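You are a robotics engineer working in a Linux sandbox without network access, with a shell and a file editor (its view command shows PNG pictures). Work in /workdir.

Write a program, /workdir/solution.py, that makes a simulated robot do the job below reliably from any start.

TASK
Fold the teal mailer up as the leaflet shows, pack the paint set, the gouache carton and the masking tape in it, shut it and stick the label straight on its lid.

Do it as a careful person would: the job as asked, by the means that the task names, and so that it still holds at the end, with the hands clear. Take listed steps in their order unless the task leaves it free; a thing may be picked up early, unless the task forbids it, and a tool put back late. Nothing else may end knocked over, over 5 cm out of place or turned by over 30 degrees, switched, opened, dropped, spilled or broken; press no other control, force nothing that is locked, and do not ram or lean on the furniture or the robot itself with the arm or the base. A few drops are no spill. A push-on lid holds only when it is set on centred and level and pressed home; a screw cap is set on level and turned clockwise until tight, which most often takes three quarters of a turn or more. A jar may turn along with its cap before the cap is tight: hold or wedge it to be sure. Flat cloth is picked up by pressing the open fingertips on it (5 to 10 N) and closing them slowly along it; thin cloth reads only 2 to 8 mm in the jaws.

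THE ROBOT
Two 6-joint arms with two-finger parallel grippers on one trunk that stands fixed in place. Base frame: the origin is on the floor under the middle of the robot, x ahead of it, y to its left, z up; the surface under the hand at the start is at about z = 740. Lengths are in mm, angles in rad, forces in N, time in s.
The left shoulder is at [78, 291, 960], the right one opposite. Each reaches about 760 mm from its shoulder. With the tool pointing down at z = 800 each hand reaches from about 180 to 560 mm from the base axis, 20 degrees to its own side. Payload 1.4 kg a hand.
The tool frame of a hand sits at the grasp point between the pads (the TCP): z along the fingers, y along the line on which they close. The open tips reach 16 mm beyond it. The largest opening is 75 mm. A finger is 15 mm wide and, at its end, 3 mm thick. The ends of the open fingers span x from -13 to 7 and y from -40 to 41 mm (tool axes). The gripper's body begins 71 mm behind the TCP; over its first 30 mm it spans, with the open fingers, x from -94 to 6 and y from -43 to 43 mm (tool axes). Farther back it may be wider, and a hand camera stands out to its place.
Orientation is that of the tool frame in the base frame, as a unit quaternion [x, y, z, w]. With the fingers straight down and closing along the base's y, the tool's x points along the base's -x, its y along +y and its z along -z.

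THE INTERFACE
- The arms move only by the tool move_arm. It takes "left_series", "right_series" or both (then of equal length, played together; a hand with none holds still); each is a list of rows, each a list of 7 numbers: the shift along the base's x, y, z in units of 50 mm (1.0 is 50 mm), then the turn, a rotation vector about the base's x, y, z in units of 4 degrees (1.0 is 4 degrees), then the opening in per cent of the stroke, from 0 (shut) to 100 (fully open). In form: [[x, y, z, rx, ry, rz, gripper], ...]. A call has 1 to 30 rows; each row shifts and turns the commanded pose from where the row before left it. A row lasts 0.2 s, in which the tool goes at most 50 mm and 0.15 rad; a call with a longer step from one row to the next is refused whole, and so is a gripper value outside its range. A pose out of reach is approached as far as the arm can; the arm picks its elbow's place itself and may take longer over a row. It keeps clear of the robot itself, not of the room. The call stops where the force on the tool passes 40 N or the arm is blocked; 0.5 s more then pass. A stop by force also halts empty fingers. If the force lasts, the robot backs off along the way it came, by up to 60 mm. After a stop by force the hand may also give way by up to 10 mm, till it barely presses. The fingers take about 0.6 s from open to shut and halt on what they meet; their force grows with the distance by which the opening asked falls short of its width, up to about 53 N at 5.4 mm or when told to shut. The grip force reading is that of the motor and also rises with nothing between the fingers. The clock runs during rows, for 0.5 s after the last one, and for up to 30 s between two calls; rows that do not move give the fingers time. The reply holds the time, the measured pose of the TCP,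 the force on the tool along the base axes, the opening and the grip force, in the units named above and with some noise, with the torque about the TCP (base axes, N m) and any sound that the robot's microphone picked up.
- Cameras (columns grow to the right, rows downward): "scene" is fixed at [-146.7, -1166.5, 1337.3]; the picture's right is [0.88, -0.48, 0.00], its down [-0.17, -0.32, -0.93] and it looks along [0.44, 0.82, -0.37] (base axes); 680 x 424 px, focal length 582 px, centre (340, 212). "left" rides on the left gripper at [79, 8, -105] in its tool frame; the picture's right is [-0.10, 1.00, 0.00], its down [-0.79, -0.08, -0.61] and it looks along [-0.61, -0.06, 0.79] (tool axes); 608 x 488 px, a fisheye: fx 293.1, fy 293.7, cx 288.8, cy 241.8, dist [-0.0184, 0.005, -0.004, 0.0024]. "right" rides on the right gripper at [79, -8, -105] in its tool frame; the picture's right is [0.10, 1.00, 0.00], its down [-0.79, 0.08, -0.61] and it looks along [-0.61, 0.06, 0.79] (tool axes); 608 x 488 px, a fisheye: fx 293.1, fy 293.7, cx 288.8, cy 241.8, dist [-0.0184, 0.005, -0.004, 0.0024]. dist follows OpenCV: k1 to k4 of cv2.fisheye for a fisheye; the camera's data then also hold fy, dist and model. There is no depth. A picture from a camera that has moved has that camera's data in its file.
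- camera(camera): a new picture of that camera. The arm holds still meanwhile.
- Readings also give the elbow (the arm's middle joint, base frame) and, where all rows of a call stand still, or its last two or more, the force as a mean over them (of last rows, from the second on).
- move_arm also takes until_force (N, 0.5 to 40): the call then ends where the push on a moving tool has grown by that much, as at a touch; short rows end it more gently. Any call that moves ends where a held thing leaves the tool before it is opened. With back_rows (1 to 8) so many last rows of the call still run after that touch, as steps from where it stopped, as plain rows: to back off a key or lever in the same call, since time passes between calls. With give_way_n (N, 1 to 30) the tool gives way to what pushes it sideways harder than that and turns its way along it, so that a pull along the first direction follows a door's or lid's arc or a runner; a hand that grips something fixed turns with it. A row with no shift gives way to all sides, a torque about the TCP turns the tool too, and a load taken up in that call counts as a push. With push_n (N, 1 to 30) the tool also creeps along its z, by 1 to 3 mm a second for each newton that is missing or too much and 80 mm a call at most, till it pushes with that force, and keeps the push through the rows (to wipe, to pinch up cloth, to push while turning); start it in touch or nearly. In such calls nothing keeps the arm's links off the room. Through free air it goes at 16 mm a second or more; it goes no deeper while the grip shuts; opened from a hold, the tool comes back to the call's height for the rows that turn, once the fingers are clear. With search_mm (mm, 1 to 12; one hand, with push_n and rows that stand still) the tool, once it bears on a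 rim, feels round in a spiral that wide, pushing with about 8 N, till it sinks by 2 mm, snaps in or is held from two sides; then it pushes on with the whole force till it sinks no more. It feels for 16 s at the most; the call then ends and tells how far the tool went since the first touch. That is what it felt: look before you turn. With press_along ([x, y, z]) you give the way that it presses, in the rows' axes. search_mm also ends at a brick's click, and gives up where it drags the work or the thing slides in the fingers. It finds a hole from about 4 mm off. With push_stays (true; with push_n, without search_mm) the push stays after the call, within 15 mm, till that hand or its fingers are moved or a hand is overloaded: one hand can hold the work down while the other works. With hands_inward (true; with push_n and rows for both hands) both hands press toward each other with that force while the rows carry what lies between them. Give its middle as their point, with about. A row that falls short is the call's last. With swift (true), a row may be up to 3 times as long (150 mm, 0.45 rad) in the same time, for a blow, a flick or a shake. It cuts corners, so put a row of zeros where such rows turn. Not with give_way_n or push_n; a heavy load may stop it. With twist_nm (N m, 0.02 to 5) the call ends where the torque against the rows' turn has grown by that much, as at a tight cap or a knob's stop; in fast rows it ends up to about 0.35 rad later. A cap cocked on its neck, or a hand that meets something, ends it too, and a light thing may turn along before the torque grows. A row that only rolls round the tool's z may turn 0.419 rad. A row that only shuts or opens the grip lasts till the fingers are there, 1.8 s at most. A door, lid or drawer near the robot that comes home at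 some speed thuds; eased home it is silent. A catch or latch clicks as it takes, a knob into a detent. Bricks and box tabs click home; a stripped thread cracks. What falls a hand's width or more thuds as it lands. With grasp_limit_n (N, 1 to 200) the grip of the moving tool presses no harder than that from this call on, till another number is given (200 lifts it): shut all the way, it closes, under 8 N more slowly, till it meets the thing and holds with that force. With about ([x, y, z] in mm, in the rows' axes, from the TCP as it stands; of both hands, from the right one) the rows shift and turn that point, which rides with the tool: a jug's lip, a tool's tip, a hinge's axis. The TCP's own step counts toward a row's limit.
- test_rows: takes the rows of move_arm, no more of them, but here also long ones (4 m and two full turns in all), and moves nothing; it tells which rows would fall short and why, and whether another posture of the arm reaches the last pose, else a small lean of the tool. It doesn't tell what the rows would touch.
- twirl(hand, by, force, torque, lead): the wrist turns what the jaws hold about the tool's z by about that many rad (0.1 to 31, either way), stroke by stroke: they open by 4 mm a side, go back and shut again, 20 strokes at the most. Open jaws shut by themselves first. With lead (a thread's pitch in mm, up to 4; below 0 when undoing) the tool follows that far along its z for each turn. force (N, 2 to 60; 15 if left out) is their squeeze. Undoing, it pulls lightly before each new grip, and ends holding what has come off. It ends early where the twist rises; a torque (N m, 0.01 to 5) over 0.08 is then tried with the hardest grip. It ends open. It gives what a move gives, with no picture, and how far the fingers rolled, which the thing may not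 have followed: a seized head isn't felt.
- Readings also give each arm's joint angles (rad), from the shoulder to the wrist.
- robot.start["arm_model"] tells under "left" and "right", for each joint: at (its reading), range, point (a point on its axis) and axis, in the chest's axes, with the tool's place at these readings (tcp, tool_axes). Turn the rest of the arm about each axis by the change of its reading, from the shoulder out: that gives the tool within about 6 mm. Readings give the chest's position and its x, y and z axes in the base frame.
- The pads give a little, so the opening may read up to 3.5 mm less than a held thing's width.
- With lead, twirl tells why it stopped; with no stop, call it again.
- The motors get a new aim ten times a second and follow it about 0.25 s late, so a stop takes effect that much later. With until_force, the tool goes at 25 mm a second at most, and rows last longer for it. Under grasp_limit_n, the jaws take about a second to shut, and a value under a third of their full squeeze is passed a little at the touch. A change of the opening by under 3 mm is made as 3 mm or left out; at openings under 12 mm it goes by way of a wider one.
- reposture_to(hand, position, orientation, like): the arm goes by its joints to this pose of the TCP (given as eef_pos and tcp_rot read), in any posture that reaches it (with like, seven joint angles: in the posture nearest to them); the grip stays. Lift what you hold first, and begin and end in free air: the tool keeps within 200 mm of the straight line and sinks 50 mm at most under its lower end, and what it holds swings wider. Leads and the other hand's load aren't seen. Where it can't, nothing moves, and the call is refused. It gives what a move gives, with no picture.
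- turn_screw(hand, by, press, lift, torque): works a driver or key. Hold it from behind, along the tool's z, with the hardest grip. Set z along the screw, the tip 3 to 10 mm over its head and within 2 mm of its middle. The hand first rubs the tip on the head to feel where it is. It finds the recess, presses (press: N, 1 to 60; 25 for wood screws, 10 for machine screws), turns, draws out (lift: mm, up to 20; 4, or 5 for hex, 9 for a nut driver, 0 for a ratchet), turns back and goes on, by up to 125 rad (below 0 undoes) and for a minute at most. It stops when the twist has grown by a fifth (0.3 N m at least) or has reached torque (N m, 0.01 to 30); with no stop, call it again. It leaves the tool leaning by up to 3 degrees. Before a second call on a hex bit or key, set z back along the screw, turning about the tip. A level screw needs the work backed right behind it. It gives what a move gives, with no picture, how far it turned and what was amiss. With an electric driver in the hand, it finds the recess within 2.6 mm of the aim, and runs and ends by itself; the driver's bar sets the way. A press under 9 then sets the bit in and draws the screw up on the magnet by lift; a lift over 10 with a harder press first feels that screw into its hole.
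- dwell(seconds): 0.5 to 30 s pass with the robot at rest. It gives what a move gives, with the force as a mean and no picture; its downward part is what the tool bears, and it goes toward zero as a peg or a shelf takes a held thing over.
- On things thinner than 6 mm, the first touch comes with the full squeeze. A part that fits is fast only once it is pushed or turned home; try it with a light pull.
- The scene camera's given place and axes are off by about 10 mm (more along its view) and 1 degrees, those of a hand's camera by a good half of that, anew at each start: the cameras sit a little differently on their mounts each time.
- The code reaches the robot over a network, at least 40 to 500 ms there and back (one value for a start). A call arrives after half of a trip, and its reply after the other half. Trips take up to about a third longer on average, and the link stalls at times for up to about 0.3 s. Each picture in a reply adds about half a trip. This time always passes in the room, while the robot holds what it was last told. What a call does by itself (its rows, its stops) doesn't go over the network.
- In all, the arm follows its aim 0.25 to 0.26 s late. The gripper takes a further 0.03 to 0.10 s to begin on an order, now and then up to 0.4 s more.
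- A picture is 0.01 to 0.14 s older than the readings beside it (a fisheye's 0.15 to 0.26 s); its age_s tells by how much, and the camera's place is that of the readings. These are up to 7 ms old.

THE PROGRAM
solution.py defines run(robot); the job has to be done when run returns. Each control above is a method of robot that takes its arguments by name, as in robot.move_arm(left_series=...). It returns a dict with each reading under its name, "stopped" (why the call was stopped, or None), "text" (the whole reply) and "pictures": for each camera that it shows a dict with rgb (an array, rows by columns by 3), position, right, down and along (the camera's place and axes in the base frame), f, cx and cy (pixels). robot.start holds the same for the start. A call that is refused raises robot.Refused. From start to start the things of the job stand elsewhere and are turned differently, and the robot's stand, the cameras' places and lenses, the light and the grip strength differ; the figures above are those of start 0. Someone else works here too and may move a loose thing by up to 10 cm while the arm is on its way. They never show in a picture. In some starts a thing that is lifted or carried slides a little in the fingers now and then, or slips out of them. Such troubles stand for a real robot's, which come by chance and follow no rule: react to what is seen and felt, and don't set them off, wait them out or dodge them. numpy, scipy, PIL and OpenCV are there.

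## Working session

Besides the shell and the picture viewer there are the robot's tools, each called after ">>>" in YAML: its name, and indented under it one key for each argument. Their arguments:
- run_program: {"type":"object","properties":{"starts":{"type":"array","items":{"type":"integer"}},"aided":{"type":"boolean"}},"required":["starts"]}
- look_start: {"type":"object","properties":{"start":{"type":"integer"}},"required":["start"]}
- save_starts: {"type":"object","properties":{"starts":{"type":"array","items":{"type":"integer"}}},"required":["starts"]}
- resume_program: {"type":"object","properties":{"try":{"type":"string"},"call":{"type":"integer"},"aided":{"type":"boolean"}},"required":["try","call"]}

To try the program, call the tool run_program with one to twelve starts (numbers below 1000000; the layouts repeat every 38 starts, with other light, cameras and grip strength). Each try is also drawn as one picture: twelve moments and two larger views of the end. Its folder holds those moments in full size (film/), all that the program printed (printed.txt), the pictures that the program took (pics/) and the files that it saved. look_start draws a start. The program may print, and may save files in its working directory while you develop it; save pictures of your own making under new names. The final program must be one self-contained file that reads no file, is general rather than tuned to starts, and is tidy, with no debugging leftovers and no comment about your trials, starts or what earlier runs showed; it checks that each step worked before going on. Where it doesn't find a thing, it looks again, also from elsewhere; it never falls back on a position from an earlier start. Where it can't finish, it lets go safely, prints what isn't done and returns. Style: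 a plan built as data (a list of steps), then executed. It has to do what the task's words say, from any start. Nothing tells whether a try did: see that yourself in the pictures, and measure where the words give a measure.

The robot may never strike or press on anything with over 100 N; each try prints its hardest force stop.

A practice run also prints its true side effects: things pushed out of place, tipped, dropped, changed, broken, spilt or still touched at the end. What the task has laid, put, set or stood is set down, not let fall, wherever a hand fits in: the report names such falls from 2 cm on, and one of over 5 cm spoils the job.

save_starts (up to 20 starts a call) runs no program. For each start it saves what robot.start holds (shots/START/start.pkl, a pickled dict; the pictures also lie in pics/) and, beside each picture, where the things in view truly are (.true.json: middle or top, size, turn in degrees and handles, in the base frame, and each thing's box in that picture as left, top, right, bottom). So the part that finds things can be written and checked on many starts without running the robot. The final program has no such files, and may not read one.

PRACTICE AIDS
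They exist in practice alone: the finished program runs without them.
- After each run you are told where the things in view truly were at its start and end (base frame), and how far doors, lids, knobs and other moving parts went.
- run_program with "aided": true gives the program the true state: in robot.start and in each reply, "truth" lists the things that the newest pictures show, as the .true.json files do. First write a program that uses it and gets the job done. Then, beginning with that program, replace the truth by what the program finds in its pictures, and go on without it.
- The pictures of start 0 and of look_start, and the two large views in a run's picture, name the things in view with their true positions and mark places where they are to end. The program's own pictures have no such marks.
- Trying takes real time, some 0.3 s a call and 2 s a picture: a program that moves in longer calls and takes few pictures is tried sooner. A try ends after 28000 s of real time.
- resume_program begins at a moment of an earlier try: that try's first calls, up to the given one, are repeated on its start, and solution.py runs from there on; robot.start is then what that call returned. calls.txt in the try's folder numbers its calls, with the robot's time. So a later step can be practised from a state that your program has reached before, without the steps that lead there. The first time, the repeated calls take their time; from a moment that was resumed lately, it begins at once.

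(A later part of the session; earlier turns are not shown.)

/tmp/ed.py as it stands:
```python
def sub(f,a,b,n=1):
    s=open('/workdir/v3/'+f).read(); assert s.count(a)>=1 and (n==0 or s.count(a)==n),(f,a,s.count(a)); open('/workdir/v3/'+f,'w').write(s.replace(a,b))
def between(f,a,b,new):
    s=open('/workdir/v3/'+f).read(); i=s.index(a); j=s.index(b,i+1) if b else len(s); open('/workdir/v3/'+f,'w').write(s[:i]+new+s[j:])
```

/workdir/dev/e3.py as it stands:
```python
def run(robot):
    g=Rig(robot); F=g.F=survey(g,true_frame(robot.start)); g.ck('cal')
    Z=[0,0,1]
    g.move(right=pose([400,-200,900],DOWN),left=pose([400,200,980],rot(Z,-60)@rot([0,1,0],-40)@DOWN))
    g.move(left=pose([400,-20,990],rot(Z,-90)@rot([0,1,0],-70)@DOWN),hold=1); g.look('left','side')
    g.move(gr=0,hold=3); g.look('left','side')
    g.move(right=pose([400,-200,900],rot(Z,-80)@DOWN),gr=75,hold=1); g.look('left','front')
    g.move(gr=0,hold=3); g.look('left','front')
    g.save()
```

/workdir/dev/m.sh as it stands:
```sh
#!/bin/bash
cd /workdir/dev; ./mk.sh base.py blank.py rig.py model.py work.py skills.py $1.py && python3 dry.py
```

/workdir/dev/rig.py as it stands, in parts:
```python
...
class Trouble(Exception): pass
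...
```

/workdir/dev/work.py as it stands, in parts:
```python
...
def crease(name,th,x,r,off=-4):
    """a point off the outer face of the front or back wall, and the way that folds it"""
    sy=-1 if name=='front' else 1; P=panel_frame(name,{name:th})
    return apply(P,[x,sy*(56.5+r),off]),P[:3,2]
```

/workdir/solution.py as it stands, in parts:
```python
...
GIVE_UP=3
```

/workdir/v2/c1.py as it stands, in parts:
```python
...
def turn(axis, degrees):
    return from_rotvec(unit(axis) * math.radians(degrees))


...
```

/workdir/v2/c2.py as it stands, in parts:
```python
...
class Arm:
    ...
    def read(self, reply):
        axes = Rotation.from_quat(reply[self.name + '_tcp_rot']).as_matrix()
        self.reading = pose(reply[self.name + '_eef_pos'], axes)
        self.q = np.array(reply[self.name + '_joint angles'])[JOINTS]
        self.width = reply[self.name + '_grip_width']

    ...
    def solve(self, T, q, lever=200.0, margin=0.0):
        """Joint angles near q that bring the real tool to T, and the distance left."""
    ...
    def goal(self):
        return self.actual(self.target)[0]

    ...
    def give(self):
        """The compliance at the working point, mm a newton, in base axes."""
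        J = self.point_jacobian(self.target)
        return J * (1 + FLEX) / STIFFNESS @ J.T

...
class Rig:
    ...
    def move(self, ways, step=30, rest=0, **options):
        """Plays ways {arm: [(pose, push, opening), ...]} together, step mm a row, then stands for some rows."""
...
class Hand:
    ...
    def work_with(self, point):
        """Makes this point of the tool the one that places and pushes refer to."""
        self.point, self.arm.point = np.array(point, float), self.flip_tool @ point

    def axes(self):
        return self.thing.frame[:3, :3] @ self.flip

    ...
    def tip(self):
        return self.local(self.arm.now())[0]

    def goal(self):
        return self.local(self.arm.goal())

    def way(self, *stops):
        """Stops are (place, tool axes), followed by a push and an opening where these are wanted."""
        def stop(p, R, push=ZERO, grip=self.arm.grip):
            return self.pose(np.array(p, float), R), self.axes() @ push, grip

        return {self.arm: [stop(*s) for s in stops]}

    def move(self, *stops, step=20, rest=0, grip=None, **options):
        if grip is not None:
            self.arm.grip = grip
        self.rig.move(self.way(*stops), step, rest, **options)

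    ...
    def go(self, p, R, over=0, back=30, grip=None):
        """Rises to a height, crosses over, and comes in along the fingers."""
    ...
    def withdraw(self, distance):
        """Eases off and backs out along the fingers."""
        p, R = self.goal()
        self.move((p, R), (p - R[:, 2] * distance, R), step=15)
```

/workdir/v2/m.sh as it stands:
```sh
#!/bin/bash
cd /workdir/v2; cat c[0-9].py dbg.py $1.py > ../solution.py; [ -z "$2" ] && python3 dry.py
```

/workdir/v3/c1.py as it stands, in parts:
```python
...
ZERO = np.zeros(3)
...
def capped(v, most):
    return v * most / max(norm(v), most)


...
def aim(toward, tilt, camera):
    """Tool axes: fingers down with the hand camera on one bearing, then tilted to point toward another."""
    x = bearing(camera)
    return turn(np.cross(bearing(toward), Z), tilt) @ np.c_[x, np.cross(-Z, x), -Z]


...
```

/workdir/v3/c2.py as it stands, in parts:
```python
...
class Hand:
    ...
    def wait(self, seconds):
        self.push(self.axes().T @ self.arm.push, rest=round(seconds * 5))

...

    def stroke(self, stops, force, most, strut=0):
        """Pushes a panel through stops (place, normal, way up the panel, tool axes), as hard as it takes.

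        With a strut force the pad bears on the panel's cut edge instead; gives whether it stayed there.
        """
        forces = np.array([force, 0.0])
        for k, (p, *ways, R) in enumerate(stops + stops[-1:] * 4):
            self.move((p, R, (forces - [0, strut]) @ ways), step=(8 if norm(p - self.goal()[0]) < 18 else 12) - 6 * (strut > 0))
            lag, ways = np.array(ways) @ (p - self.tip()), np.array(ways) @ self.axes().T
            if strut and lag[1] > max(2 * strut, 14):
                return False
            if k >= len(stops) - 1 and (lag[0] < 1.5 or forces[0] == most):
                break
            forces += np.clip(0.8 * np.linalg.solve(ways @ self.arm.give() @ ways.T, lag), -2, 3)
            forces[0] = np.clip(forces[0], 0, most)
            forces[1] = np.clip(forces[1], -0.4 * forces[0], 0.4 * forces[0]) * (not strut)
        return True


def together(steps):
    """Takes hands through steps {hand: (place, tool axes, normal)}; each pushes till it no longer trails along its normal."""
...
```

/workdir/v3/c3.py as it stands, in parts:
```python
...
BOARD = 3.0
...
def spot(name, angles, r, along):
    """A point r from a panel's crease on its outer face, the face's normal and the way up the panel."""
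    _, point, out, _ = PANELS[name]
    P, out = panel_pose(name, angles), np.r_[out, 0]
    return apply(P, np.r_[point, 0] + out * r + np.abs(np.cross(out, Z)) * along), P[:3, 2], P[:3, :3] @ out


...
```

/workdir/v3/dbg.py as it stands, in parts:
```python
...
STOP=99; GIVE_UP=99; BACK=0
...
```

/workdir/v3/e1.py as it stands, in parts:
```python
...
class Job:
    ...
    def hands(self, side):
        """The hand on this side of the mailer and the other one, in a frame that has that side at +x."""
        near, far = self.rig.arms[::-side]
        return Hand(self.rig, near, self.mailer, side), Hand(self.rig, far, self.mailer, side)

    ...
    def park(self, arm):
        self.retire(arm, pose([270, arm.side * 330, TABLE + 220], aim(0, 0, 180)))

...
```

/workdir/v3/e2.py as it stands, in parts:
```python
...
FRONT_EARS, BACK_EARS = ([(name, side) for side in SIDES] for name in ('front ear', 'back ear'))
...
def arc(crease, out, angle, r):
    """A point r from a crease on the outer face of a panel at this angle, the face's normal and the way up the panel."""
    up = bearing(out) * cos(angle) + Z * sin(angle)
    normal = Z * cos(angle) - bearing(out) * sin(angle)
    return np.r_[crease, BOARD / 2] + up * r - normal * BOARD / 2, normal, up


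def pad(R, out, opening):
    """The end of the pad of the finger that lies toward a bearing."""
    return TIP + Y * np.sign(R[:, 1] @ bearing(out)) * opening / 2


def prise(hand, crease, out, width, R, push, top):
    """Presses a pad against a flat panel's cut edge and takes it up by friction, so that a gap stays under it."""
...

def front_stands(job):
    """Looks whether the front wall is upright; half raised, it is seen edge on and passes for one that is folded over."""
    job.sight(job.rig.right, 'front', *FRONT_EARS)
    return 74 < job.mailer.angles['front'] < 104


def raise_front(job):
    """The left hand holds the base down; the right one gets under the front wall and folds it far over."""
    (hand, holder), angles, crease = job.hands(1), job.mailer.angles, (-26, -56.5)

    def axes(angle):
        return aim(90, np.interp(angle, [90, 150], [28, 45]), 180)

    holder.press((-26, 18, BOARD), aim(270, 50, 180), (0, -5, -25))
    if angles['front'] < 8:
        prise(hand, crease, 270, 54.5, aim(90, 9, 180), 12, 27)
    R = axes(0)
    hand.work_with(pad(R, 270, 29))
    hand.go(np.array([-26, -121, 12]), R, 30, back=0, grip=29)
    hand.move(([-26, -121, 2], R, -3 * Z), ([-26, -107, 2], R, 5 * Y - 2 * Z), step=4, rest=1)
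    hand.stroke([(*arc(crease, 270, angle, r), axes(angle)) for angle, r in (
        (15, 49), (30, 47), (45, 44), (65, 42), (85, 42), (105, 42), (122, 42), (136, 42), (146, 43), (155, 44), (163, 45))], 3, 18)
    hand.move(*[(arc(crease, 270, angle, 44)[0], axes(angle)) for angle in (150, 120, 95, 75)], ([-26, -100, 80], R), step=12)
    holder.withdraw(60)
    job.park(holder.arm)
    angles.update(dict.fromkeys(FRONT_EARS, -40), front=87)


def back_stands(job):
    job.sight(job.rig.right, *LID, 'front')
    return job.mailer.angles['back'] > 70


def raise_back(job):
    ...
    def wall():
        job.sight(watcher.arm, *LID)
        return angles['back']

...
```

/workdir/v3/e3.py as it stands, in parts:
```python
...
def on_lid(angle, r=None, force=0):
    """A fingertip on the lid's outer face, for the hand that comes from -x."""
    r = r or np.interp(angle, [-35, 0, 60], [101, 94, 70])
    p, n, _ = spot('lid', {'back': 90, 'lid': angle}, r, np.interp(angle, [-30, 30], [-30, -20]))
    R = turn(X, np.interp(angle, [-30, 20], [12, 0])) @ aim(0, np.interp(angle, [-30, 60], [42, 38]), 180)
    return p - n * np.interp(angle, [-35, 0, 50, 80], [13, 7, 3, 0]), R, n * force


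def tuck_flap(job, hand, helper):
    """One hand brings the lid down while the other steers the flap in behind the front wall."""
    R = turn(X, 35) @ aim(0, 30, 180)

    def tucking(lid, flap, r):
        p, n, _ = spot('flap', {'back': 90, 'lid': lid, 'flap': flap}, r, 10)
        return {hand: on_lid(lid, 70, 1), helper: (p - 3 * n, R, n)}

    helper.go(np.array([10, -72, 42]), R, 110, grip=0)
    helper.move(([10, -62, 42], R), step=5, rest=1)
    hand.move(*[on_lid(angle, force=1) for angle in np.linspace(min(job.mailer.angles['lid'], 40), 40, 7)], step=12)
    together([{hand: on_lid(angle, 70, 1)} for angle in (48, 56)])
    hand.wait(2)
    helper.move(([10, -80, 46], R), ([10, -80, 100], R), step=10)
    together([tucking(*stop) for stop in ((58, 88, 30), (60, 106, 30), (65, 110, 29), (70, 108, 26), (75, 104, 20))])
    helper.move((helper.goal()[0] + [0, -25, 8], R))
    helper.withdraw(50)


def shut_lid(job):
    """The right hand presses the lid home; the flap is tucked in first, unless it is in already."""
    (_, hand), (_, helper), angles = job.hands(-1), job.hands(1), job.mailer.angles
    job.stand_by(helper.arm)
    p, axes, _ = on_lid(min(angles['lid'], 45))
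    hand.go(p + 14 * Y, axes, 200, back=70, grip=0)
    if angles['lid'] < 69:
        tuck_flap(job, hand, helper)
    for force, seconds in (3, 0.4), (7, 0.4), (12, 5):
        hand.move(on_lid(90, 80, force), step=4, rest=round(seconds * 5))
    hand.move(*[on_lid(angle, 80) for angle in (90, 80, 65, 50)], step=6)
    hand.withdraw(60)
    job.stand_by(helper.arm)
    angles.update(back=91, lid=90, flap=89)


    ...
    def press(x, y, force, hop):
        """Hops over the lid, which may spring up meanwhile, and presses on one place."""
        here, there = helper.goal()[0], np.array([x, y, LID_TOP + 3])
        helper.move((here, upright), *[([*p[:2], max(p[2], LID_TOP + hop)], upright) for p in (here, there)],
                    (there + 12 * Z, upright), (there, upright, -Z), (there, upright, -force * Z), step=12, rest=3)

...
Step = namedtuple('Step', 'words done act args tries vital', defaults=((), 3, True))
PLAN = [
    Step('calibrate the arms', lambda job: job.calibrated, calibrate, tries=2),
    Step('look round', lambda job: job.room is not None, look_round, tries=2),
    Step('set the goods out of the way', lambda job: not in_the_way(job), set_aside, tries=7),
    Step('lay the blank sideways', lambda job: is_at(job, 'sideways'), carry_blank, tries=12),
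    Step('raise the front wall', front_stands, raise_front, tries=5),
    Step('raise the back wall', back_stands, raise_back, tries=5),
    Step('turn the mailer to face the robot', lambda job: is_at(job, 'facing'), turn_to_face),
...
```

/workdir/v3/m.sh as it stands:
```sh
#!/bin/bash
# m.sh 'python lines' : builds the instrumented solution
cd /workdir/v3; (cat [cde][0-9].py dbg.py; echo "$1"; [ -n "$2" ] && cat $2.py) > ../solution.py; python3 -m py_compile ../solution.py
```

```bash
cd /workdir/v3 && sed -n '/STEP9 /,$p' ../runs/151_start20/trace.txt | sed 's/ w0//g' | cut -c1-150 | head -75; cat ../runs/151_start20/printed.txt | cut -c1-300
```

```text
   # STEP9 raise and roll the right wall FEr=92 fr=82 FEl=92 BEr=90 ba=58 BEl=97 li=-22 fl=-2 @=(379,33,741,-87,0)
   # SEE 2,3,-1 fl=2/-2
   # ACT 9 roll_wall 1
   # SEE -1,5,-0 fl=3/-2
245 L -93,23,80 e1,-2,1 w46 | 
246 L -95,35,30 e-1,-3,-0 w46 | 
247 L -89,38,33 e1,-0,2 w12 !BEl | BEl=95
248 L -86,23,15 e4,-3,-2 f0,0,-14 w3 !BEl | ba=92 BEl=88 li=-23 Wl=-2 @=(382,32,742,-85,0)
249 L -89,22,13 e1,-4,-3 f0,0,-4 w3 !BEl,FEl | 
   # SEE 1,2,-0
251 L -92,24,14 e0,-5,-3 f0,0,-3 w3 !BEl | BEl=87 @=(383,33,742,-84,0)
252 L -92,24,14 e-0,-5,-3 f0,0,-3 w14 | fr=81 ba=76 @=(383,34,742,-84,0)
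253 L -93,25,12 e-3,-0,6 f0,0,-4 w14 | @=(383,34,741,-84,0)
   # SEE 1,1,-0 fl=3/-2
255 L -92,24,17 e-2,-1,-1 w14 | 
256 L -92,24,17 e-2,-1,-1 w2 !BEl | BEl=90 @=(383,34,742,-84,0)
257 L -85,21,14 e5,-4,2 f0,0,-22 w2 !BEl | ba=85 Ol=1 @=(383,34,743,-84,1) lBODY1
   # SEE -1,1,-0 li=-20/-23
259 L -87,23,14 e1,-3,3 f0,0,-3 w2 !BEl | @=(382,33,743,-84,1)
260 L -85,23,14 e3,-3,3 f0,0,-3 w14 !BEl | ba=76 Ol=0 li=-22 @=(382,33,741,-84,0)
261 L -87,24,12 e3,-1,0 f0,0,-4 w14 !BEl | 
   # SEE 1,2,-1 fl=3/-2
263 L -91,22,17 e-1,-3,-2 w14 | @=(382,33,742,-84,0)
264 L -89,23,18 e1,-2,-2 w14 | 
265 L -89,23,19 e1,-2,-0 w2 !BEl | @=(384,31,742,-83,0)
266 L -85,20,14 e5,-5,2 f0,0,-22 w2 !BEl | fr=82 ba=87 BEl=89 @=(385,31,742,-83,0) lBODY1
   # SEE 1,1,-0
268 L -91,24,15 e1,-2,3 f0,0,-5 w2 !BEl | fr=81 Ol=5 @=(385,31,751,-83,5)
269 R 231,-13,33 e0,0,1 | 
270 R 221,-5,18 e-1,-0,2 | 
271 R 199,-7,8 e3,-2,-2 | Or=-1 ba=86 @=(385,32,750,-83,5)
272 L -86,21,14 e5,-4,2 f1,-0,-22 w2 !BEl R 198,-7,11 e2,-2,-1 f-0,0,1 | Or=7 Tr=4 Ir=3 ba=87 Ol=1 @=(385,31,743,-83,1) lBODY3
273 R 83,-6,93 e2,-1,-1 f-2,0,-1 | Or=90 Tr=14 Ir=8
274 R 81,-5,75 e-7,0,8 f-2,0,-1 w45 | Tr=42 Ir=13 FEl=91 BEr=92 Ol=0 @=(385,31,742,-83,0)
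275 R 75,-4,60 e-5,1,6 f-2,0,-2 w53 | Tr=66 Ir=14
276 R 70,-4,54 e-4,1,5 f-3,0,-3 w48 | FEr=95 Tr=73 Ir=24 BEr=91 @=(385,32,742,-83,0)
277 R 70,-4,46 e-4,1,6 f-3,0,-4 w42 | FEr=96 Tr=76 Ir=42
278 R 71,-4,38 e-5,1,7 f-3,0,-4 w38 !Or,Tr | FEr=95 Tr=74 Ir=59
279 R 74,-2,29 e-5,3,7 f-3,0,-4 w32 !Tr,Or,FEr | FEr=94 Tr=72 Ir=77 BEr=90
280 R 75,-4,17 e-8,1,4 f-2,0,-3 w30 !Tr,FEr,Or | FEr=92 Tr=70 Ir=87
281 R 79,-3,20 e-11,2,3 w30 !Or,Tr,FEr | FEr=89 Or=88 Ir=88 FEl=92 @=(385,32,742,-83,1)
282 R 88,-3,20 e-2,2,3 w9 !Or,Tr,FEr | FEr=90 Or=90 Tr=69 Ir=111 FEl=91 @=(385,32,742,-83,0)
283 R 84,-6,16 e-6,-1,7 f0,0,-24 w9 !FEr,Tr,Ir | @=(385,32,741,-83,0)
284 R 87,-3,19 e-3,2,8 w9 !Or,Tr,FEr | 
285 R 87,-3,19 e-3,2,8 w16 !Or,Tr,FEr | Tr=67 Ir=109 @=(385,32,742,-83,0)
286 R 87,-3,19 e-3,2,2 w16 !Or,Tr,FEr | Tr=66 Ir=108
287 R 87,-4,19 e-3,1,2 w9 !FEr,Tr,Or | Tr=68 Ir=112 @=(385,31,742,-83,0)
288 R 84,-5,17 e-6,0,8 f0,0,-24 w9 !FEr,Tr,Ir | @=(385,31,741,-83,0)
289 R 87,-3,19 e-3,2,8 w9 !FEr,Or,Tr | @=(385,31,742,-83,0)
290 R 86,-2,19 e-4,3,8 w16 !Or,Tr,FEr | Tr=64 Ir=111
291 R 86,-3,19 e-4,2,2 w16 !Or,Tr,FEr | 
292 R 87,-3,19 e-3,2,2 w9 !Or,Tr,FEr | Tr=65 Ir=115
293 R 84,-4,17 e-6,1,8 f0,0,-24 w9 !FEr,Tr,Ir | @=(385,31,741,-83,0)
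294 R 87,-2,19 e-3,3,8 w9 !Or,Tr,FEr | 
295 R 87,-1,19 e-3,4,8 w16 !Or,Tr,FEr | Tr=63 Ir=112 @=(385,31,742,-83,0)
296 R 87,-1,19 e-3,4,8 w16 !Or,Tr,FEr | 
297 R 87,-1,19 e-3,4,8 w34 | FEr=89 Or=89 Tr=61 Ir=103
298 R 90,-34,77 e0,-2,1 w34 | FEr=88 Or=52 Tr=42 Ir=69
299 R 180,-49,204 e-1,-1,3 w6 | fr=82 ba=86 Wl=-1
300 L -91,22,14 e0,-4,2 w2 !BEl | @=(384,31,742,-83,1)
301 L -90,25,15 e1,-0,3 w34 | fr=81 FEl=92 ba=76 BEl=90 @=(384,31,741,-83,0)
302 L -92,-12,74 e0,-2,1 w34 | Ir=68
303 L -190,-30,202 e-1,-3,1 | Or=51
   # SEE 1,1,-0 fl=3/-2 Tr=82/42 Ir=98/68 t1.3
   # ACT 9 roll_wall 1
   # SEE -3,3,-0 fl=4/-2 Tr=82/42 Ir=98/68
306 L -93,7,71 e1,-2,1 w46 | 
307 L -93,30,25 e1,0,2 w46 | 
308 L -89,27,25 e1,-3,1 w9 !BEl | 
309 L -84,22,15 e6,-3,-2 f0,0,-14 w3 !BEl | FEl=91 ba=92 BEl=89 @=(385,32,742,-82,0)
310 L -88,24,15 e2,-2,-2 f0,0,-4 w3 !BEl | 
   # SEE 0,1,-0 li=-18/-22 Tr=82/42 Ir=98/68
312 L -90,24,15 e2,-3,-2 f0,0,-3 w3 !BEl | @=(385,33,742,-82,0)
313 L -92,23,14 e-0,-5,-3 f0,0,-3 w14 | ba=76 @=(385,33,741,-82,0)
314 L -93,24,12 e-3,-1,6 f0,0,-4 w14 !BEl | 
0@0 1@41 2@54x3 3@90x2 4@123 5@155 6@190 7@203 8@222 raise and roll the right wall: the inner wall does not roll over
9@241x3 FAILED raise and roll the right wall
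END 393 t886 FEr=88 Or=13 Tr=36 Ir=62 fr=82 FEl=90 BEr=72 ba=76 BEl=90 li=-22 Wl=-1 fl=-2 @=(387,34,741,-79,0) paint=-329,115,61,z10,t0 gouac=-380,-58,-43,z11,t0 maski=-346,25,-8,z9,t0 label=438,-131,9,z75,t0
```

```bash
cd /workdir/v3 && grep -n "together\|\.stroke(" [cde][0-9].py | cut -c1-120; sed -n '/^507 /,/STEP24/p' ../runs/151_start86/trace.txt | sed 's/ w0//g' | cut -c1-125 | awk 'NR>7 && NR<42'; cat ../runs/151_start{12,86,20,23}/cks.txt | tr '\n' ';' | cut -c1-300; for s in 12 86 23; do head -c 420 ../runs/151_start$s/printed.txt; echo; done
```

```text
c2.py:157:        """Plays ways {arm: [(pose, push, opening), ...]} together, step mm a row, then stands for some rows."
c2.py:343:def together(steps):
e2.py:182:    stayed = hand.stroke([(*arc(crease, out, top * k / 5, width), R) for k in range(1, 6)], 110 / width, push 
e2.py:209:    hand.stroke([(*arc(crease, 270, angle, r), axes(angle)) for angle, r in (
e2.py:245:    hand.stroke([(*arc(crease, 90, angle, 47), axes(angle)) for angle in (60, 75, 90, 105, 115, 125, 133, 140)
e2.py:489:    hand.stroke([at(angle) for angle in (10, 35, 60, 85, 110, 130, 150)], 2, 3)
e3.py:86:    together([{hand: on_lid(angle, 70, 1)} for angle in (48, 56)])
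e3.py:89:    together([tucking(*stop) for stop in ((58, 88, 30), (60, 106, 30), (65, 110, 29), (70, 108, 26), (75, 104, 
513 L 10,-71,42 e-0,1,0 |  lBODY-15
514 L 9,-63,40 e-1,-1,-2 |  lBODY-7
515 R 28,-1,114 e8,-11,-6 f-0,-1,-1 | 
516 R 23,6,107 e3,-1,0 | fl=88
517 R 20,4,100 e-0,3,1 f-1,0,-1 | li=55
518 R 20,1,99 e-0,0,-0 f-1,-0,-1 | li=57
519 R 20,1,99 e-0,0,-0 f-1,-0,-1 | 
520 L 9,-82,99 e-1,-2,-1 |  lBODY-17
521 L 9,-58,91 e-1,-1,-2 R 20,2,98 e0,3,1 | fl=91
522 L 8,-58,90 e-2,-1,-2 f0,-0,0 R 20,1,98 e0,2,1 f-0,-0,-0 | li=58
523 L 12,-54,81 e2,-4,-2 f0,0,0 R 21,-4,93 e1,-2,-1 f-0,-0,-0 | fl=100 li=63
524 L 11,-51,82 e1,-1,-1 f-0,0,1 R 21,-4,94 e1,-1,-1 f-0,-0,-0 | fl=102 @=(369,-4,741,-93,0)
525 L 11,-50,76 e1,-1,2 f-1,0,1 R 17,-1,94 e-3,5,5 f-1,-0,-0 | fl=103 li=64 @=(371,-4,741,-93,0)
526 L 10,-50,74 e0,-0,-1 f-0,1,0 R 18,-0,93 e-2,6,4 f-1,-0,-1 | 
527 L 10,-50,73 e-0,-0,-1 f-1,1,1 R 17,-1,94 e-3,4,5 f-1,-1,-2 | 
528 L 9,-50,73 e-1,-0,-1 f-1,0,1 R 16,-1,94 e-4,5,5 f-1,-1,-3 | 
529 L 11,-51,70 e1,0,2 f-1,0,2 R 14,4,93 e-6,12,10 f-1,-1,-3 | 
530 L 10,-51,69 e0,0,1 f-0,1,0 R 13,4,94 e-7,12,11 f-1,-2,-5 | 
531 L 9,-52,66 e-1,-0,-2 f-0,1,0 R 13,4,94 e-7,12,11 f-1,-2,-6 | li=63
532 L 9,-52,67 e-1,0,-1 f-1,1,1 R 12,3,94 e-8,12,11 f-2,-2,-7 | 
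533 L 8,-54,63 e-1,-2,-4 | 
534 L 8,-54,63 e-1,-2,-4 | 
535 L -19,-79,104 e-0,-0,-2 | 
536 L -328,-107,205 e-0,2,0 | 
537 R 15,8,98 e2,5,4 | fl=88 li=58
538 R 15,8,98 e2,4,4 | 
539 R 50,-0,137 e2,-1,1 | li=49 @=(370,-4,741,-93,0)
540 R 336,-82,204 e4,-2,-1 | 
541 R 189,-27,202 e3,-1,1 | 
   # SEE -3,2,1
   # ACT 23 shut_lid
543 L -184,-34,200 e-0,0,-1 | 
544 R 68,14,168 e4,-6,-0 | 
545 R 24,16,114 e4,-4,-0 | 
0.0 0 0.52_0.24_0.00_1.56_1.33_1.58_0.52_0.50_0.20_0.00_1.56_1.38_1.57_0.50_0.00;0.1 41 -0.14_-0.04_0.00_1.94_1.23_1.56_-0.15_0.61_0.43_0.00_1.92_0.28_1.57_0.07_105.90;1.0 41 -0.14_-0.04_0.00_1.94_1.23_1.56_-0.15_0.61_0.43_0.00_1.92_0.28_1.57_0.07_105.90;1.1 54 -0.77_0.36_0.00_1.19_1.51_1.54_-0.79_-
0@0 1@41 2@54x3 3@92 raise the front wall: the pad slid off the edge
4@111x2 5@167 6@204 7@217 8@236 9@255 10@308 11@318 13@353 14@365 15@388 16@411 17@439 19@457 21@472 shut the lid: a panel is caught
shut the lid: the left arm is held back by the robot itself
shut the lid: the left arm is held back by the robot itself
23@487x3 FAILED shut the lid
END 574 t1318 Il=97 Tl=82 Ol=90 fr=90 FEr=90 Or=90 BEl=90 Tr=81 FEl=9
0@0 1@41 2@54x2 3@78 raise the front wall: the pad slid off the edge
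4@98x2 5@155 6@192 7@205 8@224 9@243 11@295 13@327 14@339 15@362 16@385 17@413 19@431 21@446 shut the lid: a panel is caught
shut the lid: a panel is caught
23@461x3 24@575 END 622 t1465 Wl=89 fl=88 li=91 BEl=90 ba=91 Wr=89 Ol=90 Tl=82 Il=97 BEr=90 Or=90 Tr=81 fr=89 FEl=90 FEr=90 Ir=98 @=(371,-4,741,-93,0) paint=-30,-7,0,z13,t0 gouac=-2,40,0,z14,t0 
0@0 1@41 2@54 3@66x2 4@100 5@132 6@169 7@182 8@201 9@220 11@269 13@301 14@313 15@336 16@359 17@387 19@405 21@420 23@435x2 24@488 END 534 t1187 FEl=90 FEr=90 fr=89 Tr=81 Ir=98 Or=90 Ol=90 Tl=84 Il=95 BEr=90 BEl=90 ba=91 li=91 Wr=89 Wl=89 fl=88 @=(395,-13,741,-87,0) paint=-34,-11,0,z13,t0 gouac=-1,39,0,z14,t0 maski=38,-11,84,z12,t0 label=-1,2,-1,z56,t2
```

```bash
cd /workdir/v3 && cat ed.py; cat > /tmp/e.py <<'EOF'
from ed import *
s=open('c2.py').read(); i=s.index('\n\ndef together(steps)'); open('c2.py','w').write(s[:i])
between('e3.py','def tuck_flap(job','def shut_lid(job','''def keep_up(stops, forces):
    """Takes hands to stops {hand: (place, tool axes, normal)}, pushing harder while they trail; gives how far one still does.

    The push toward the mailer's front is kept small, for it would slide the tray.
    """
    for _ in range(4):
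        ways = {hand.arm: hand.way((p, R, forces[hand]))[hand.arm] for hand, (p, R, _) in stops.items()}
        next(iter(stops)).rig.move(ways, step=5, rest=1)
        lags = {hand: p - hand.tip() for hand, (p, _, _) in stops.items()}
        for hand, lag in lags.items():
            more = 0.7 * np.linalg.solve(hand.axes().T @ hand.arm.give() @ hand.axes(), lag)
            force = forces[hand] = capped(forces[hand] + capped(more, 2), 8)
            force[1] = max(force[1], min(0.3 * force[2], -0.5))
        worst = max(lags[hand] @ normal for hand, (_, _, normal) in stops.items())
        if worst < 2:
            break
    return worst


def tuck_flap(job, hand, helper):
    """One hand brings the lid down while the other steers the flap in behind the front wall."""
    R, forces = turn(X, 35) @ aim(0, 30, 180), {hand: -Z, helper: ZERO}

    def tucking(lid, flap, r):
        p, n, _ = spot('flap', {'back': 90, 'lid': lid, 'flap': flap}, r, 10)
        return {hand: on_lid(lid, 70, 1), helper: (p - 3 * n, R, n)}

    helper.go(np.array([10, -72, 42]), R, 110, grip=0)
    helper.move(([10, -62, 42], R), step=5, rest=1)
    hand.move(*[on_lid(angle, force=1) for angle in np.linspace(min(job.mailer.angles['lid'], 40), 40, 7)], step=12)
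    for angle in 48, 56:
        keep_up({hand: on_lid(angle, 70, 1)}, forces)
    hand.wait(2)
    helper.move(([10, -80, 46], R), ([10, -80, 100], R), step=10)
    for stop in (58, 90, 30), (60, 110, 30), (65, 115, 29), (70, 112, 26), (75, 107, 20):
        if keep_up(tucking(*stop), forces) > 12:
            hand.move(on_lid(40, 75), step=6)
            raise Trouble('the flap is caught')
    helper.move((helper.goal()[0] + [0, -25, 8], R))
    helper.withdraw(50)


''')
EOF
PYTHONPATH=. python3 /tmp/e.py; tail -5 c2.py; sed -n '/^def keep_up/,/^def shut_lid/p' e3.py | tail -8
```

```text
def sub(f,a,b,n=1):
    s=open('/workdir/v3/'+f).read(); assert s.count(a)>=1 and (n==0 or s.count(a)==n),(f,a,s.count(a)); open('/workdir/v3/'+f,'w').write(s.replace(a,b))
def between(f,a,b,new):
    s=open('/workdir/v3/'+f).read(); i=s.index(a); j=s.index(b,i+1) if b else len(s); open('/workdir/v3/'+f,'w').write(s[:i]+new+s[j:])
                break
            forces += np.clip(0.8 * np.linalg.solve(ways @ self.arm.give() @ ways.T, lag), -2, 3)
            forces[0] = np.clip(forces[0], 0, most)
            forces[1] = np.clip(forces[1], -0.4 * forces[0], 0.4 * forces[0]) * (not strut)
        return True
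        if keep_up(tucking(*stop), forces) > 12:
            hand.move(on_lid(40, 75), step=6)
            raise Trouble('the flap is caught')
    helper.move((helper.goal()[0] + [0, -25, 8], R))
    helper.withdraw(50)


def shut_lid(job):
```

```bash
cd /workdir/v3 && cat > /tmp/e.py <<'EOF'
from ed import *
sub('e3.py','''            force = forces[hand] = capped(forces[hand] + capped(more, 2), 8)
            force[1] = max(force[1], min(0.3 * force[2], -0.5))
''','''            force = capped(forces[hand] + capped(more, 2), 8)
            forces[hand] = force + (Y - Z) * max(0, min(0.3 * force[2], -0.5) - force[1])
''')
sub('e3.py',"The push toward the mailer's front is kept small, for it would slide the tray.","A push toward the mailer's front is turned downward, for it would slide the tray.")
between('e2.py','def raise_front(job)','def back_stands','''def raise_front(job):
    """The left hand holds the base down; the right one gets under the front wall and folds it far over."""
    (hand, holder), angles, crease = job.hands(1), job.mailer.angles, (-26, -56.5)
    way = [(15, 49), (30, 47), (45, 44), (65, 43), (82, 43), (97, 44), (110, 44), (122, 44), (134, 44), (145, 44), (155, 44), (163, 45)]

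    def axes(angle):
        return aim(90, np.interp(angle, [90, 150], [28, 45]), 180)

    holder.press((-26, 18, BOARD), aim(270, 50, 180), (0, -5, -25))
    if angles['front'] < 8:
        prise(hand, crease, 270, 54.5, aim(90, 9, 180), 12, 27)
    R = axes(0)
    hand.work_with(pad(R, 270, 29))
    if 74 < angles['front'] < 104:
        way = way[3:]
        hand.go(arc(crease, 270, 55, 44)[0], R, 90, grip=29)
    else:
        hand.go(np.array([-26, -121, 12]), R, 30, back=0, grip=29)
        hand.move(([-26, -121, 2], R, -3 * Z), ([-26, -107, 2], R, 5 * Y - 2 * Z), step=4, rest=1)
    hand.stroke([(*arc(crease, 270, angle, r), axes(angle)) for angle, r in way], 3, 18, grab=0.2)
    hand.move(*[(arc(crease, 270, angle, 44)[0], axes(angle)) for angle in (150, 120, 95, 75)], ([-26, -100, 80], R), step=12)
    holder.withdraw(60)
    job.park(holder.arm)
    angles.update(dict.fromkeys(FRONT_EARS, -40), front=87)


''')
sub('c2.py','def stroke(self, stops, force, most, strut=0):','def stroke(self, stops, force, most, strut=0, grab=0.4):')
sub('c2.py','''        With a strut force the pad''','''        A share of that push, at most grab, may go toward the crease.
        With a strut force the pad''')
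sub('c2.py','-0.4 * forces[0], 0.4 * forces[0]','-grab * forces[0], 0.4 * forces[0]')
sub('e2.py','''def front_stands(job):''','''def front_stands(job, least=74):''')
sub('e2.py',"return 74 < job.mailer.angles['front'] < 104","return least < job.mailer.angles['front'] < 104")
EOF
PYTHONPATH=. python3 /tmp/e.py; sed -n '120,200p' dbg.py | cut -c1-260; for d in ../runs/149_* ../runs/150_* ../runs/151_*; do echo -n "${d##*start}:"; grep -h "STEP5 " $d/trace.txt | grep -o " fr=[0-9]*" | tr -d '\n'; echo -n "; "; done
```

```text
    finally: TRAVEL=False
Rig.travel=travel
Arm.row=row; Rig.send=send; Rig.look=look
_m=types.ModuleType('sol'); sys.modules['sol']=_m
for _k,_v in list(globals().items()):
    if isinstance(_v,type) and _v.__module__==Arm.__module__ and _v is not Arm: setattr(_m,_k,_v); _v.__module__='sol'
_m.Arm=Arm; Arm.__module__='sol'
def ck(name):
    r=JOB.rig.robot; JOB.rig.robot=None
    pickle.dump((JOB,SPY.moved,SPY.A,SPY.F,SPY.things),open(f'ck_{name}.pkl','wb')); JOB.rig.robot=r
    print(name,SPY.moved,stamp(SPY.last),file=open('cks.txt','a'))
def stamp(r): return '_'.join(f'{v:.2f}' for v in [*r['left_joint angles'],*r['right_joint angles'],r['time']])
def begin(robot):
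    """A fresh job, or the checkpoint of an earlier try that matches the readings."""
    global SPY,JOB
    SPY=Spy(robot); k=0
    if robot.start['time']>1:
        now=np.array(stamp(robot.start).split('_'),float); best=[]
        for f in sorted(glob.glob('/workdir/runs/*/cks.txt'))[-60:]:
            for l in open(f):
                n,c,s=l.split(); d=np.array(s.split('_'),float)-now; best.append((abs(d[:-1]).sum()+abs(d[-1])/100,f,n))
        d,f,n=min(best,key=lambda b:(b[0],-float(b[2]))); k=int(n.split('.')[0]); print('resume',f.split('/')[-2],n,round(d,2))
        JOB,SPY.calls,SPY.A,SPY.F,SPY.things=pickle.load(open(f.replace('cks.txt',f'ck_{n}.pkl'),'rb')); JOB.rig.robot=SPY; SPY.state(); SPY.moved=SPY.calls
        if not hasattr(JOB,'label_grip'): JOB.label_grip=None; k={18:19,19:21,20:23,21:24,22:25}.get(k,k)-BACK
    else: JOB=Job(SPY)
    if 'DRY' in globals(): robot.bind(JOB)
    return k
def tframe(t): return on_table(*t['centre'][:2],t['yaw'])
def true_frame(): return getattr(JOB,'gauge',np.eye(4))@tframe(SPY.F)
def off(A,B,period=360):
    E=inv(B)@A; return f'{E[0,3]:.0f},{E[1,3]:.0f},{(yaw_of(E)+period/2)%period-period/2:.0f}'
_locate=Mailer.locate; _spy=spy
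def locate(m,picture,free):
    t=time.process_time(); ok=_locate(m,picture,free)
    if SPY.F: SPY.log('   # SEE' if ok else '   # BLIND',off(m.frame,true_frame()),*[f'{short(n)}={m.angles[n]:.0f}/{SPY.A.get(n,0):.0f}' for n in PANELS if abs(m.angles[n]-SPY.A.get(n,0))>(3 if n in free else 12)],*[f't{time.process_time()-t:.1f}']*(time.proc
    else: SPY.log('   # SEE' if ok else '   # BLIND',off(m.frame,on_table(0,0,0)),*[f'{short(n)}={m.angles[n]:.0f}' for n in free])
    return ok
def spy(job,thing,*a):
    ok=_spy(job,thing,*a)
    if ok: SPY.log('   # SPY',thing.name[:5],off(thing.frame,getattr(JOB,'gauge',np.eye(4))@tframe(SPY.things[thing.name]) if thing.name in SPY.things else on_table(0,0,0),1 if thing.round else 180))
    return ok
Mailer.locate=locate
_le=label_error
def label_error(job,*a):
    E=_le(job,*a); SPY.log('   # LAB',off(inv(E)@job.mailer.frame,job.mailer.frame),'true',result().split('label=')[-1].split(' ')[0]); return E
def result():
    if not SPY.F: return ''
    F=tframe(SPY.F)
    return ' '.join(f"{n[:5]}={off(tframe(t),F,180)},z{t['centre'][2]-740:.0f},t{t.get('tilt',0):.0f}" for n,t in SPY.things.items() if n in ('label',*JOB.goods))
STOP=99; GIVE_UP=99; BACK=0
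def experiment(robot):
    first=begin(robot); line=[]; fails=0
    for k,step in list(enumerate(PLAN))[first:STOP]:
        n=[0,0]
        def act(*a):
            n[0]+=1; SPY.log('   # ACT',k,step.act.__name__,*step.args); step.act(*a)
            if k==0 and SPY.F: JOB.gauge=JOB.mailer.frame@inv(tframe(SPY.F))
        def done(*a):
            ck(f'{k}.{n[1]}'); n[1]+=1; return step.done(*a)
        c=SPY.moved; SPY.log(f'   # STEP{k}',step.words,SPY.state(True))
        try: ok=carry_out(JOB,step._replace(act=act,done=done,tries=min(step.tries,GIVE_UP) if k>3 else step.tries))
        finally:
            if n[0]: print(f'{k}@{c}'+(f'x{n[0]}' if n[0]!=1 else ''),end=' ')
        if not ok and step.vital: say('FAILED',step.words); return
    ck(f'{k+1}.0')
    if STOP>=len(PLAN): JOB.let_go()
def run(robot):
    try: experiment(robot)
    except Trouble as e: say('TROUBLE',e)
    except Exception as e: SPY.log(traceback.format_exc()); say('CRASH',repr(e)[:100])
    finally:
        if SPY:
            say('END',SPY.calls,f't{SPY.t:.0f}',SPY.state(True),result()); pickle.dump(SPY.pics,open('pics.pkl','wb'))
1: fr=87; 10: fr=89; 22: fr=87; 25: fr=89; 26: fr=88; 3: fr=89; 33: fr=89; 4: fr=91; 5: fr=90; 6: fr=90; 7: fr=90; 8:; 15: fr=89; 16: fr=88; 2: fr=90; 21: fr=90; 27: fr=88; 34: fr=87; 35: fr=88; 41: fr=87; 46: fr=88; 48: fr=88; 64: fr=89; 9: fr=56; 12: fr=91; 14: fr=94; 17: fr=91; 18: fr=91; 19: fr=93; 20: fr=81; 23: fr=83; 24: fr=88; 28: fr=91; 29: fr=92; 47: fr=93; 86: fr=92; 
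```

```bash
cd /workdir/v3 && cat > /tmp/e.py <<'EOF'
from ed import *
sub('e3.py',"""    Step('raise the back wall',""","""    Step('crease the front wall till it stands straight', lambda job: front_stands(job, 85), raise_front, tries=2, vital=False),
    Step('raise the back wall',""")
sub('dbg.py',"        if not hasattr(JOB,'label_grip'): JOB.label_grip=None; k={18:19,19:21,20:23,21:24,22:25}.get(k,k)-BACK\n","        k+=(k>4 and int(f.split('/')[-2][:3])<=151)\n")
sub('dbg.py',"[first:STOP]:","[first:min(STOP,first+SPAN)]:")
sub('dbg.py',"STOP=99; GIVE_UP=99; BACK=0","STOP=99; GIVE_UP=99; SPAN=99")
sub('dbg.py',"if STOP>=len(PLAN): JOB","if k+1>=len(PLAN): JOB")
EOF
PYTHONPATH=. python3 /tmp/e.py; grep -n "front\|PLAN\|STEP" dry.py drypatch.py | cut -c1-200; grep "^23.0\|^5.0\|^4.0" ../runs/151_start{12,86,20,23}/cks.txt | cut -c1-45; ./m.sh 'GIVE_UP=3'; ./d.sh 12 4
```

```text
drypatch.py:4:PLAN[0]=PLAN[0]._replace(act=_cal)
drypatch.py:9:PLAN[-2]=PLAN[-2]._replace(act=_stick)
drypatch.py:20:    else: s.edge=200; s.clear=Clearance((FLOOR_PLAN[...,0]>640)|covered_by(feeder))
../runs/151_start12/cks.txt:4.0 111 0.21_0.15
../runs/151_start12/cks.txt:5.0 167 -0.12_-0.
../runs/151_start12/cks.txt:23.0 487 0.24_0.2
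../runs/151_start86/cks.txt:4.0 98 0.04_0.09_
../runs/151_start86/cks.txt:5.0 155 -0.12_-0.
../runs/151_start86/cks.txt:23.0 461 0.26_0.1
../runs/151_start20/cks.txt:4.0 123 0.26_0.14
../runs/151_start20/cks.txt:5.0 155 -0.10_-0.
../runs/151_start23/cks.txt:4.0 100 0.17_0.18
../runs/151_start23/cks.txt:5.0 132 -0.13_-0.
../runs/151_start23/cks.txt:23.0 435 0.24_0.2
0@0 1@0 2@13x3 3@49 4@65 6@98 7@133 8@146 9@165 10@184 12@250 14@282 15@294 16@317 17@340 18@366 19@385x2 20@399 22@414 24@429 25@456 END 495 t1008  
 S4 S5 S6 S7 S8 S9 S10 S11 S12 S13 S14 S15 S16 S17 S18 S19 S20 S21 S22 S23 S24 S25 S26 
```

```bash
cd /workdir/v3 && sed -i 's/k+=(k>4 and/k+=(k>5 and/; s/first+SPAN)\]/first+SPAN+(first==4))]/' dbg.py && ./m.sh 'GIVE_UP=3;SPAN=1'
```

```text
(no output)
```

>>> resume_program:
  try: "151_start12"
  call: 487
  aided: true

```text
start 12: the program ran to its end; ended at 1221 s after 38 calls; force stops 0; side effects: none; picture: runs/152_start12/film.png
truly, at the start (base frame, mm): teal mailer middle [341.0, -79.0, 741.0], turned -76.0 degrees; paint set middle [486.0, 316.0, 750.0], turned -20.0 degrees; teal mailer inside top [345.0, -78.0, 743.0], turned -76.0 degrees; gouache carton middle [497.0, 199.0, 751.0], turned -59.0 degrees; masking tape middle [398.0, 152.0, 749.0], turned 3.0 degrees; label middle [447.0, -337.0, 815.0], turned -80.0 degrees; teal mailer left inner wall middle [299.0, 98.0, 741.0], turned to 0.0 degrees (shut 90.0, open 0.0); teal mailer left wall top middle [306.0, 68.0, 741.0], turned to 0.0 degrees (shut 90.0, open 0.0); teal mailer left outer wall middle [313.0, 38.0, 741.0], turned to -0.0 degrees (shut 90.0, open 0.0); teal mailer front wall middle [260.0, -99.0, 741.0], turned to 0.0 degrees (shut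 90.0, open 0.0); teal mailer right front ear middle [288.0, -210.0, 741.0], turned to -0.0 degrees (shut 90.0, open 0.0); teal mailer right outer wall middle [370.0, -197.0, 741.0], turned to -0.0 degrees (shut 90.0, open 0.0); teal mailer left back ear middle [395.0, 52.0, 741.0], turned to 0.0 degrees (shut 90.0, open 0.0); teal mailer right wall top middle [377.0, -227.0, 741.0], turned to 0.0 degrees (shut 90.0, open 0.0); teal mailer left front ear middle [234.0, 13.0, 741.0], turned to -0.0 degrees (shut 90.0, open 0.0); teal mailer right inner wall middle [384.0, -256.0, 741.0], turned to 0.0 degrees (shut 90.0, open 0.0)
truly, at the end (base frame, mm): teal mailer middle [400.0, 3.0, 741.0], turned -87.0 degrees; paint set middle [386.0, 37.0, 753.0], turned -86.0 degrees; teal mailer inside top [404.0, 3.0, 743.0], turned -87.0 degrees; gouache carton middle [440.0, 8.0, 754.0], turned -86.0 degrees; masking tape middle [391.0, -35.0, 752.0], turned -100.0 degrees; label middle [447.0, -337.0, 815.0], turned -80.0 degrees; teal mailer right wall top middle [405.0, -87.0, 797.0], turned to 80.6 degrees (shut 90.0, open 0.0); teal mailer left wall top middle [395.0, 93.0, 797.0], turned to 82.0 degrees (shut 90.0, open 0.0); teal mailer right front ear middle [373.0, -89.0, 768.0], turned to 89.5 degrees (shut 90.0, open 0.0); teal mailer right outer wall middle [406.0, -90.0, 769.0], turned to 89.6 degrees (shut 90.0, open 0.0); teal mailer right lid wing middle [405.0, -79.0, 774.0], turned to 88.9 degrees (shut 90.0, open 0.0); teal mailer right inner wall middle [405.0, -83.0, 771.0], turned to 98.6 degrees (shut 90.0, open 0.0); teal mailer left front ear middle [363.0, 91.0, 768.0], turned to 89.5 degrees (shut 90.0, open 0.0); teal mailer left outer wall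 middle [395.0, 96.0, 769.0], turned to 89.5 degrees (shut 90.0, open 0.0); teal mailer left lid wing middle [395.0, 85.0, 774.0], turned to 88.9 degrees (shut 90.0, open 0.0); teal mailer left inner wall middle [395.0, 89.0, 770.0], turned to 97.2 degrees (shut 90.0, open 0.0)
truly, parts that move: teal mailer left inner wall turns from 90 (shut) to 0 (open) degrees: 0 at the start, -0.2 to 100.5 on the way, 97.2 at the end; teal mailer left wall top turns from 90 (shut) to 0 (open) degrees: 0 at the start, -0.3 to 99 on the way, 82 at the end; teal mailer left outer wall turns from 90 (shut) to 0 (open) degrees: -0 at the start, -1.3 to 90.5 on the way, 89.5 at the end; teal mailer front wall turns from 90 (shut) to 0 (open) degrees: 0 at the start, 0 to 160.7 on the way, 89.1 at the end; teal mailer right front ear turns from 90 (shut) to 0 (open) degrees: -0 at the start, -77 to 172 on the way, 89.5 at the end; teal mailer right outer wall turns from 90 (shut) to 0 (open) degrees: -0 at the start, -1.3 to 90.6 on the way, 89.6 at the end; teal mailer left back ear turns from 90 (shut) to 0 (open) degrees: 0 at the start, -5.2 to 167.4 on the way, 89.5 at the end; teal mailer right wall top turns from 90 (shut) to 0 (open) degrees: 0 at the start, -0.5 to 95.5 on the way, 80.6 at the end
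resume 151_start12 23.0 0.0
24@487 END 525 t1220 Il=97 Tl=82 Ol=90 fr=89 FEr=90 Or=90 BEl=90 Tr=81 FEl=90 Ir=99 ba=91 Wl=89 li=91 BEr=90 Wr=89 fl=89 @=(400,3,741,-87,0) paint=-35,-12,1,z13,t0 gouac=-3,40,1,z14,t0 maski=37,-11,-13,z12,t0 label=342,29,7,z75,t0
```

>>> resume_program:
  try: "151_start20"
  call: 155
  aided: true

```text
start 20: the program ran to its end; ended at 376 s after 24 calls; force stops 0; side effects: none; picture: runs/153_start20/film.png
truly, at the start (base frame, mm): teal mailer middle [388.0, -121.0, 741.0], turned -125.0 degrees; paint set middle [265.0, 227.0, 750.0], turned -32.0 degrees; teal mailer inside top [391.0, -124.0, 743.0], turned -125.0 degrees; gouache carton middle [463.0, 162.0, 751.0], turned 30.0 degrees; masking tape middle [258.0, 104.0, 749.0], turned 178.0 degrees; label middle [342.0, -421.0, 815.0], turned -70.0 degrees; teal mailer right front ear middle [255.0, -169.0, 741.0], turned to -0.0 degrees (shut 90.0, open 0.0); teal mailer right outer wall middle [319.0, -221.0, 741.0], turned to -0.0 degrees (shut 90.0, open 0.0); teal mailer right wall top middle [302.0, -246.0, 741.0], turned to 0.0 degrees (shut 90.0, open 0.0); teal mailer right inner wall middle [284.0, -271.0, 741.0], turned to 0.0 degrees (shut 90.0, open 0.0); teal mailer front wall middle [319.0, -74.0, 741.0], turned to 0.0 degrees (shut 90.0, open 0.0); teal mailer left front ear middle [385.0, 20.0, 741.0], turned to -0.0 degrees (shut 90.0, open 0.0); teal mailer right back ear middle [391.0, -263.0, 741.0], turned to 0.0 degrees (shut 90.0, open 0.0); teal mailer back wall middle [457.0, -169.0, 741.0], turned to -0.0 degrees (shut 90.0, open 0.0); teal mailer left wall top middle [474.0, 4.0, 741.0], turned to 0.0 degrees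 (shut 90.0, open 0.0); teal mailer left inner wall middle [492.0, 29.0, 741.0], turned to 0.0 degrees (shut 90.0, open 0.0)
truly, at the end (base frame, mm): teal mailer middle [396.0, -26.0, 742.0], turned 2.0 degrees; paint set middle [437.0, 379.0, 750.0], turned -18.0 degrees; teal mailer inside top [395.0, -22.0, 743.0], turned 2.0 degrees; gouache carton middle [258.0, 396.0, 751.0], turned 58.0 degrees; masking tape middle [346.0, 378.0, 749.0], turned -87.0 degrees; label middle [342.0, -421.0, 815.0], turned -70.0 degrees; teal mailer left front ear middle [289.0, -100.0, 769.0], turned to -40.7 degrees (shut 90.0, open 0.0); teal mailer front wall middle [397.0, -81.0, 769.0], turned to 93.5 degrees (shut 90.0, open 0.0); label feeder middle [389.0, -404.0, 777.0], turned -70.0 degrees; teal mailer right front ear middle [506.0, -93.0, 769.0], turned to -40.7 degrees (shut 90.0, open 0.0); teal mailer tuck flap middle [388.0, 219.0, 742.0], turned to 0.2 degrees (shut 90.0, open 0.0); teal mailer left lid wing middle [288.0, 138.0, 742.0], turned to -0.1 degrees (shut 90.0, open 0.0); teal mailer left outer wall middle [275.0, -30.0, 742.0], turned to 0.1 degrees (shut 90.0, open 0.0); teal mailer left wall top middle [244.0, -31.0, 742.0], turned to 0.1 degrees (shut 90.0, open 0.0); teal mailer lid middle [390.0, 140.0, 742.0], turned to 0.1 degrees (shut 90.0, open 0.0); teal mailer left inner wall middle [213.0, -32.0, 742.0], turned to 0.1 degrees (shut 90.0, open 0.0)
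truly, parts that move: teal mailer right front ear turns from 90 (shut) to 0 (open) degrees: -0 at the start, -77.7 to 0.4 on the way, -40.7 at the end; teal mailer right outer wall turns from 90 (shut) to 0 (open) degrees: -0 at the start, -0.1 to 1.3 on the way, 0.1 at the end; teal mailer right wall top turns from 90 (shut) to 0 (open) degrees: 0 at the start, 0 to 0.1 on the way, 0.1 at the end; teal mailer right inner wall turns from 90 (shut) to 0 (open) degrees: 0 at the start, 0 to 0.1 on the way, 0.1 at the end; teal mailer front wall turns from 90 (shut) to 0 (open) degrees: 0 at the start, 0 to 160.8 on the way, 93.5 at the end; teal mailer left front ear turns from 90 (shut) to 0 (open) degrees: -0 at the start, -77.7 to 0.6 on the way, -40.7 at the end; teal mailer right back ear turns from 90 (shut) to 0 (open) degrees: 0 at the start, 0 to 0.1 on the way, 0.1 at the end; teal mailer back wall turns from 90 (shut) to 0 (open) degrees: -0 at the start, -0 to 0.1 on the way, 0 at the end
resume 151_start20 5.0 0.0
5@155 END 179 t375 FEr=-41 fr=94 FEl=-41 @=(396,-26,742,2,0) paint=55,403,-20,z10,t0 gouac=-123,427,56,z11,t0 maski=-36,405,-89,z9,t0 label=-68,-393,-72,z75,t0
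```

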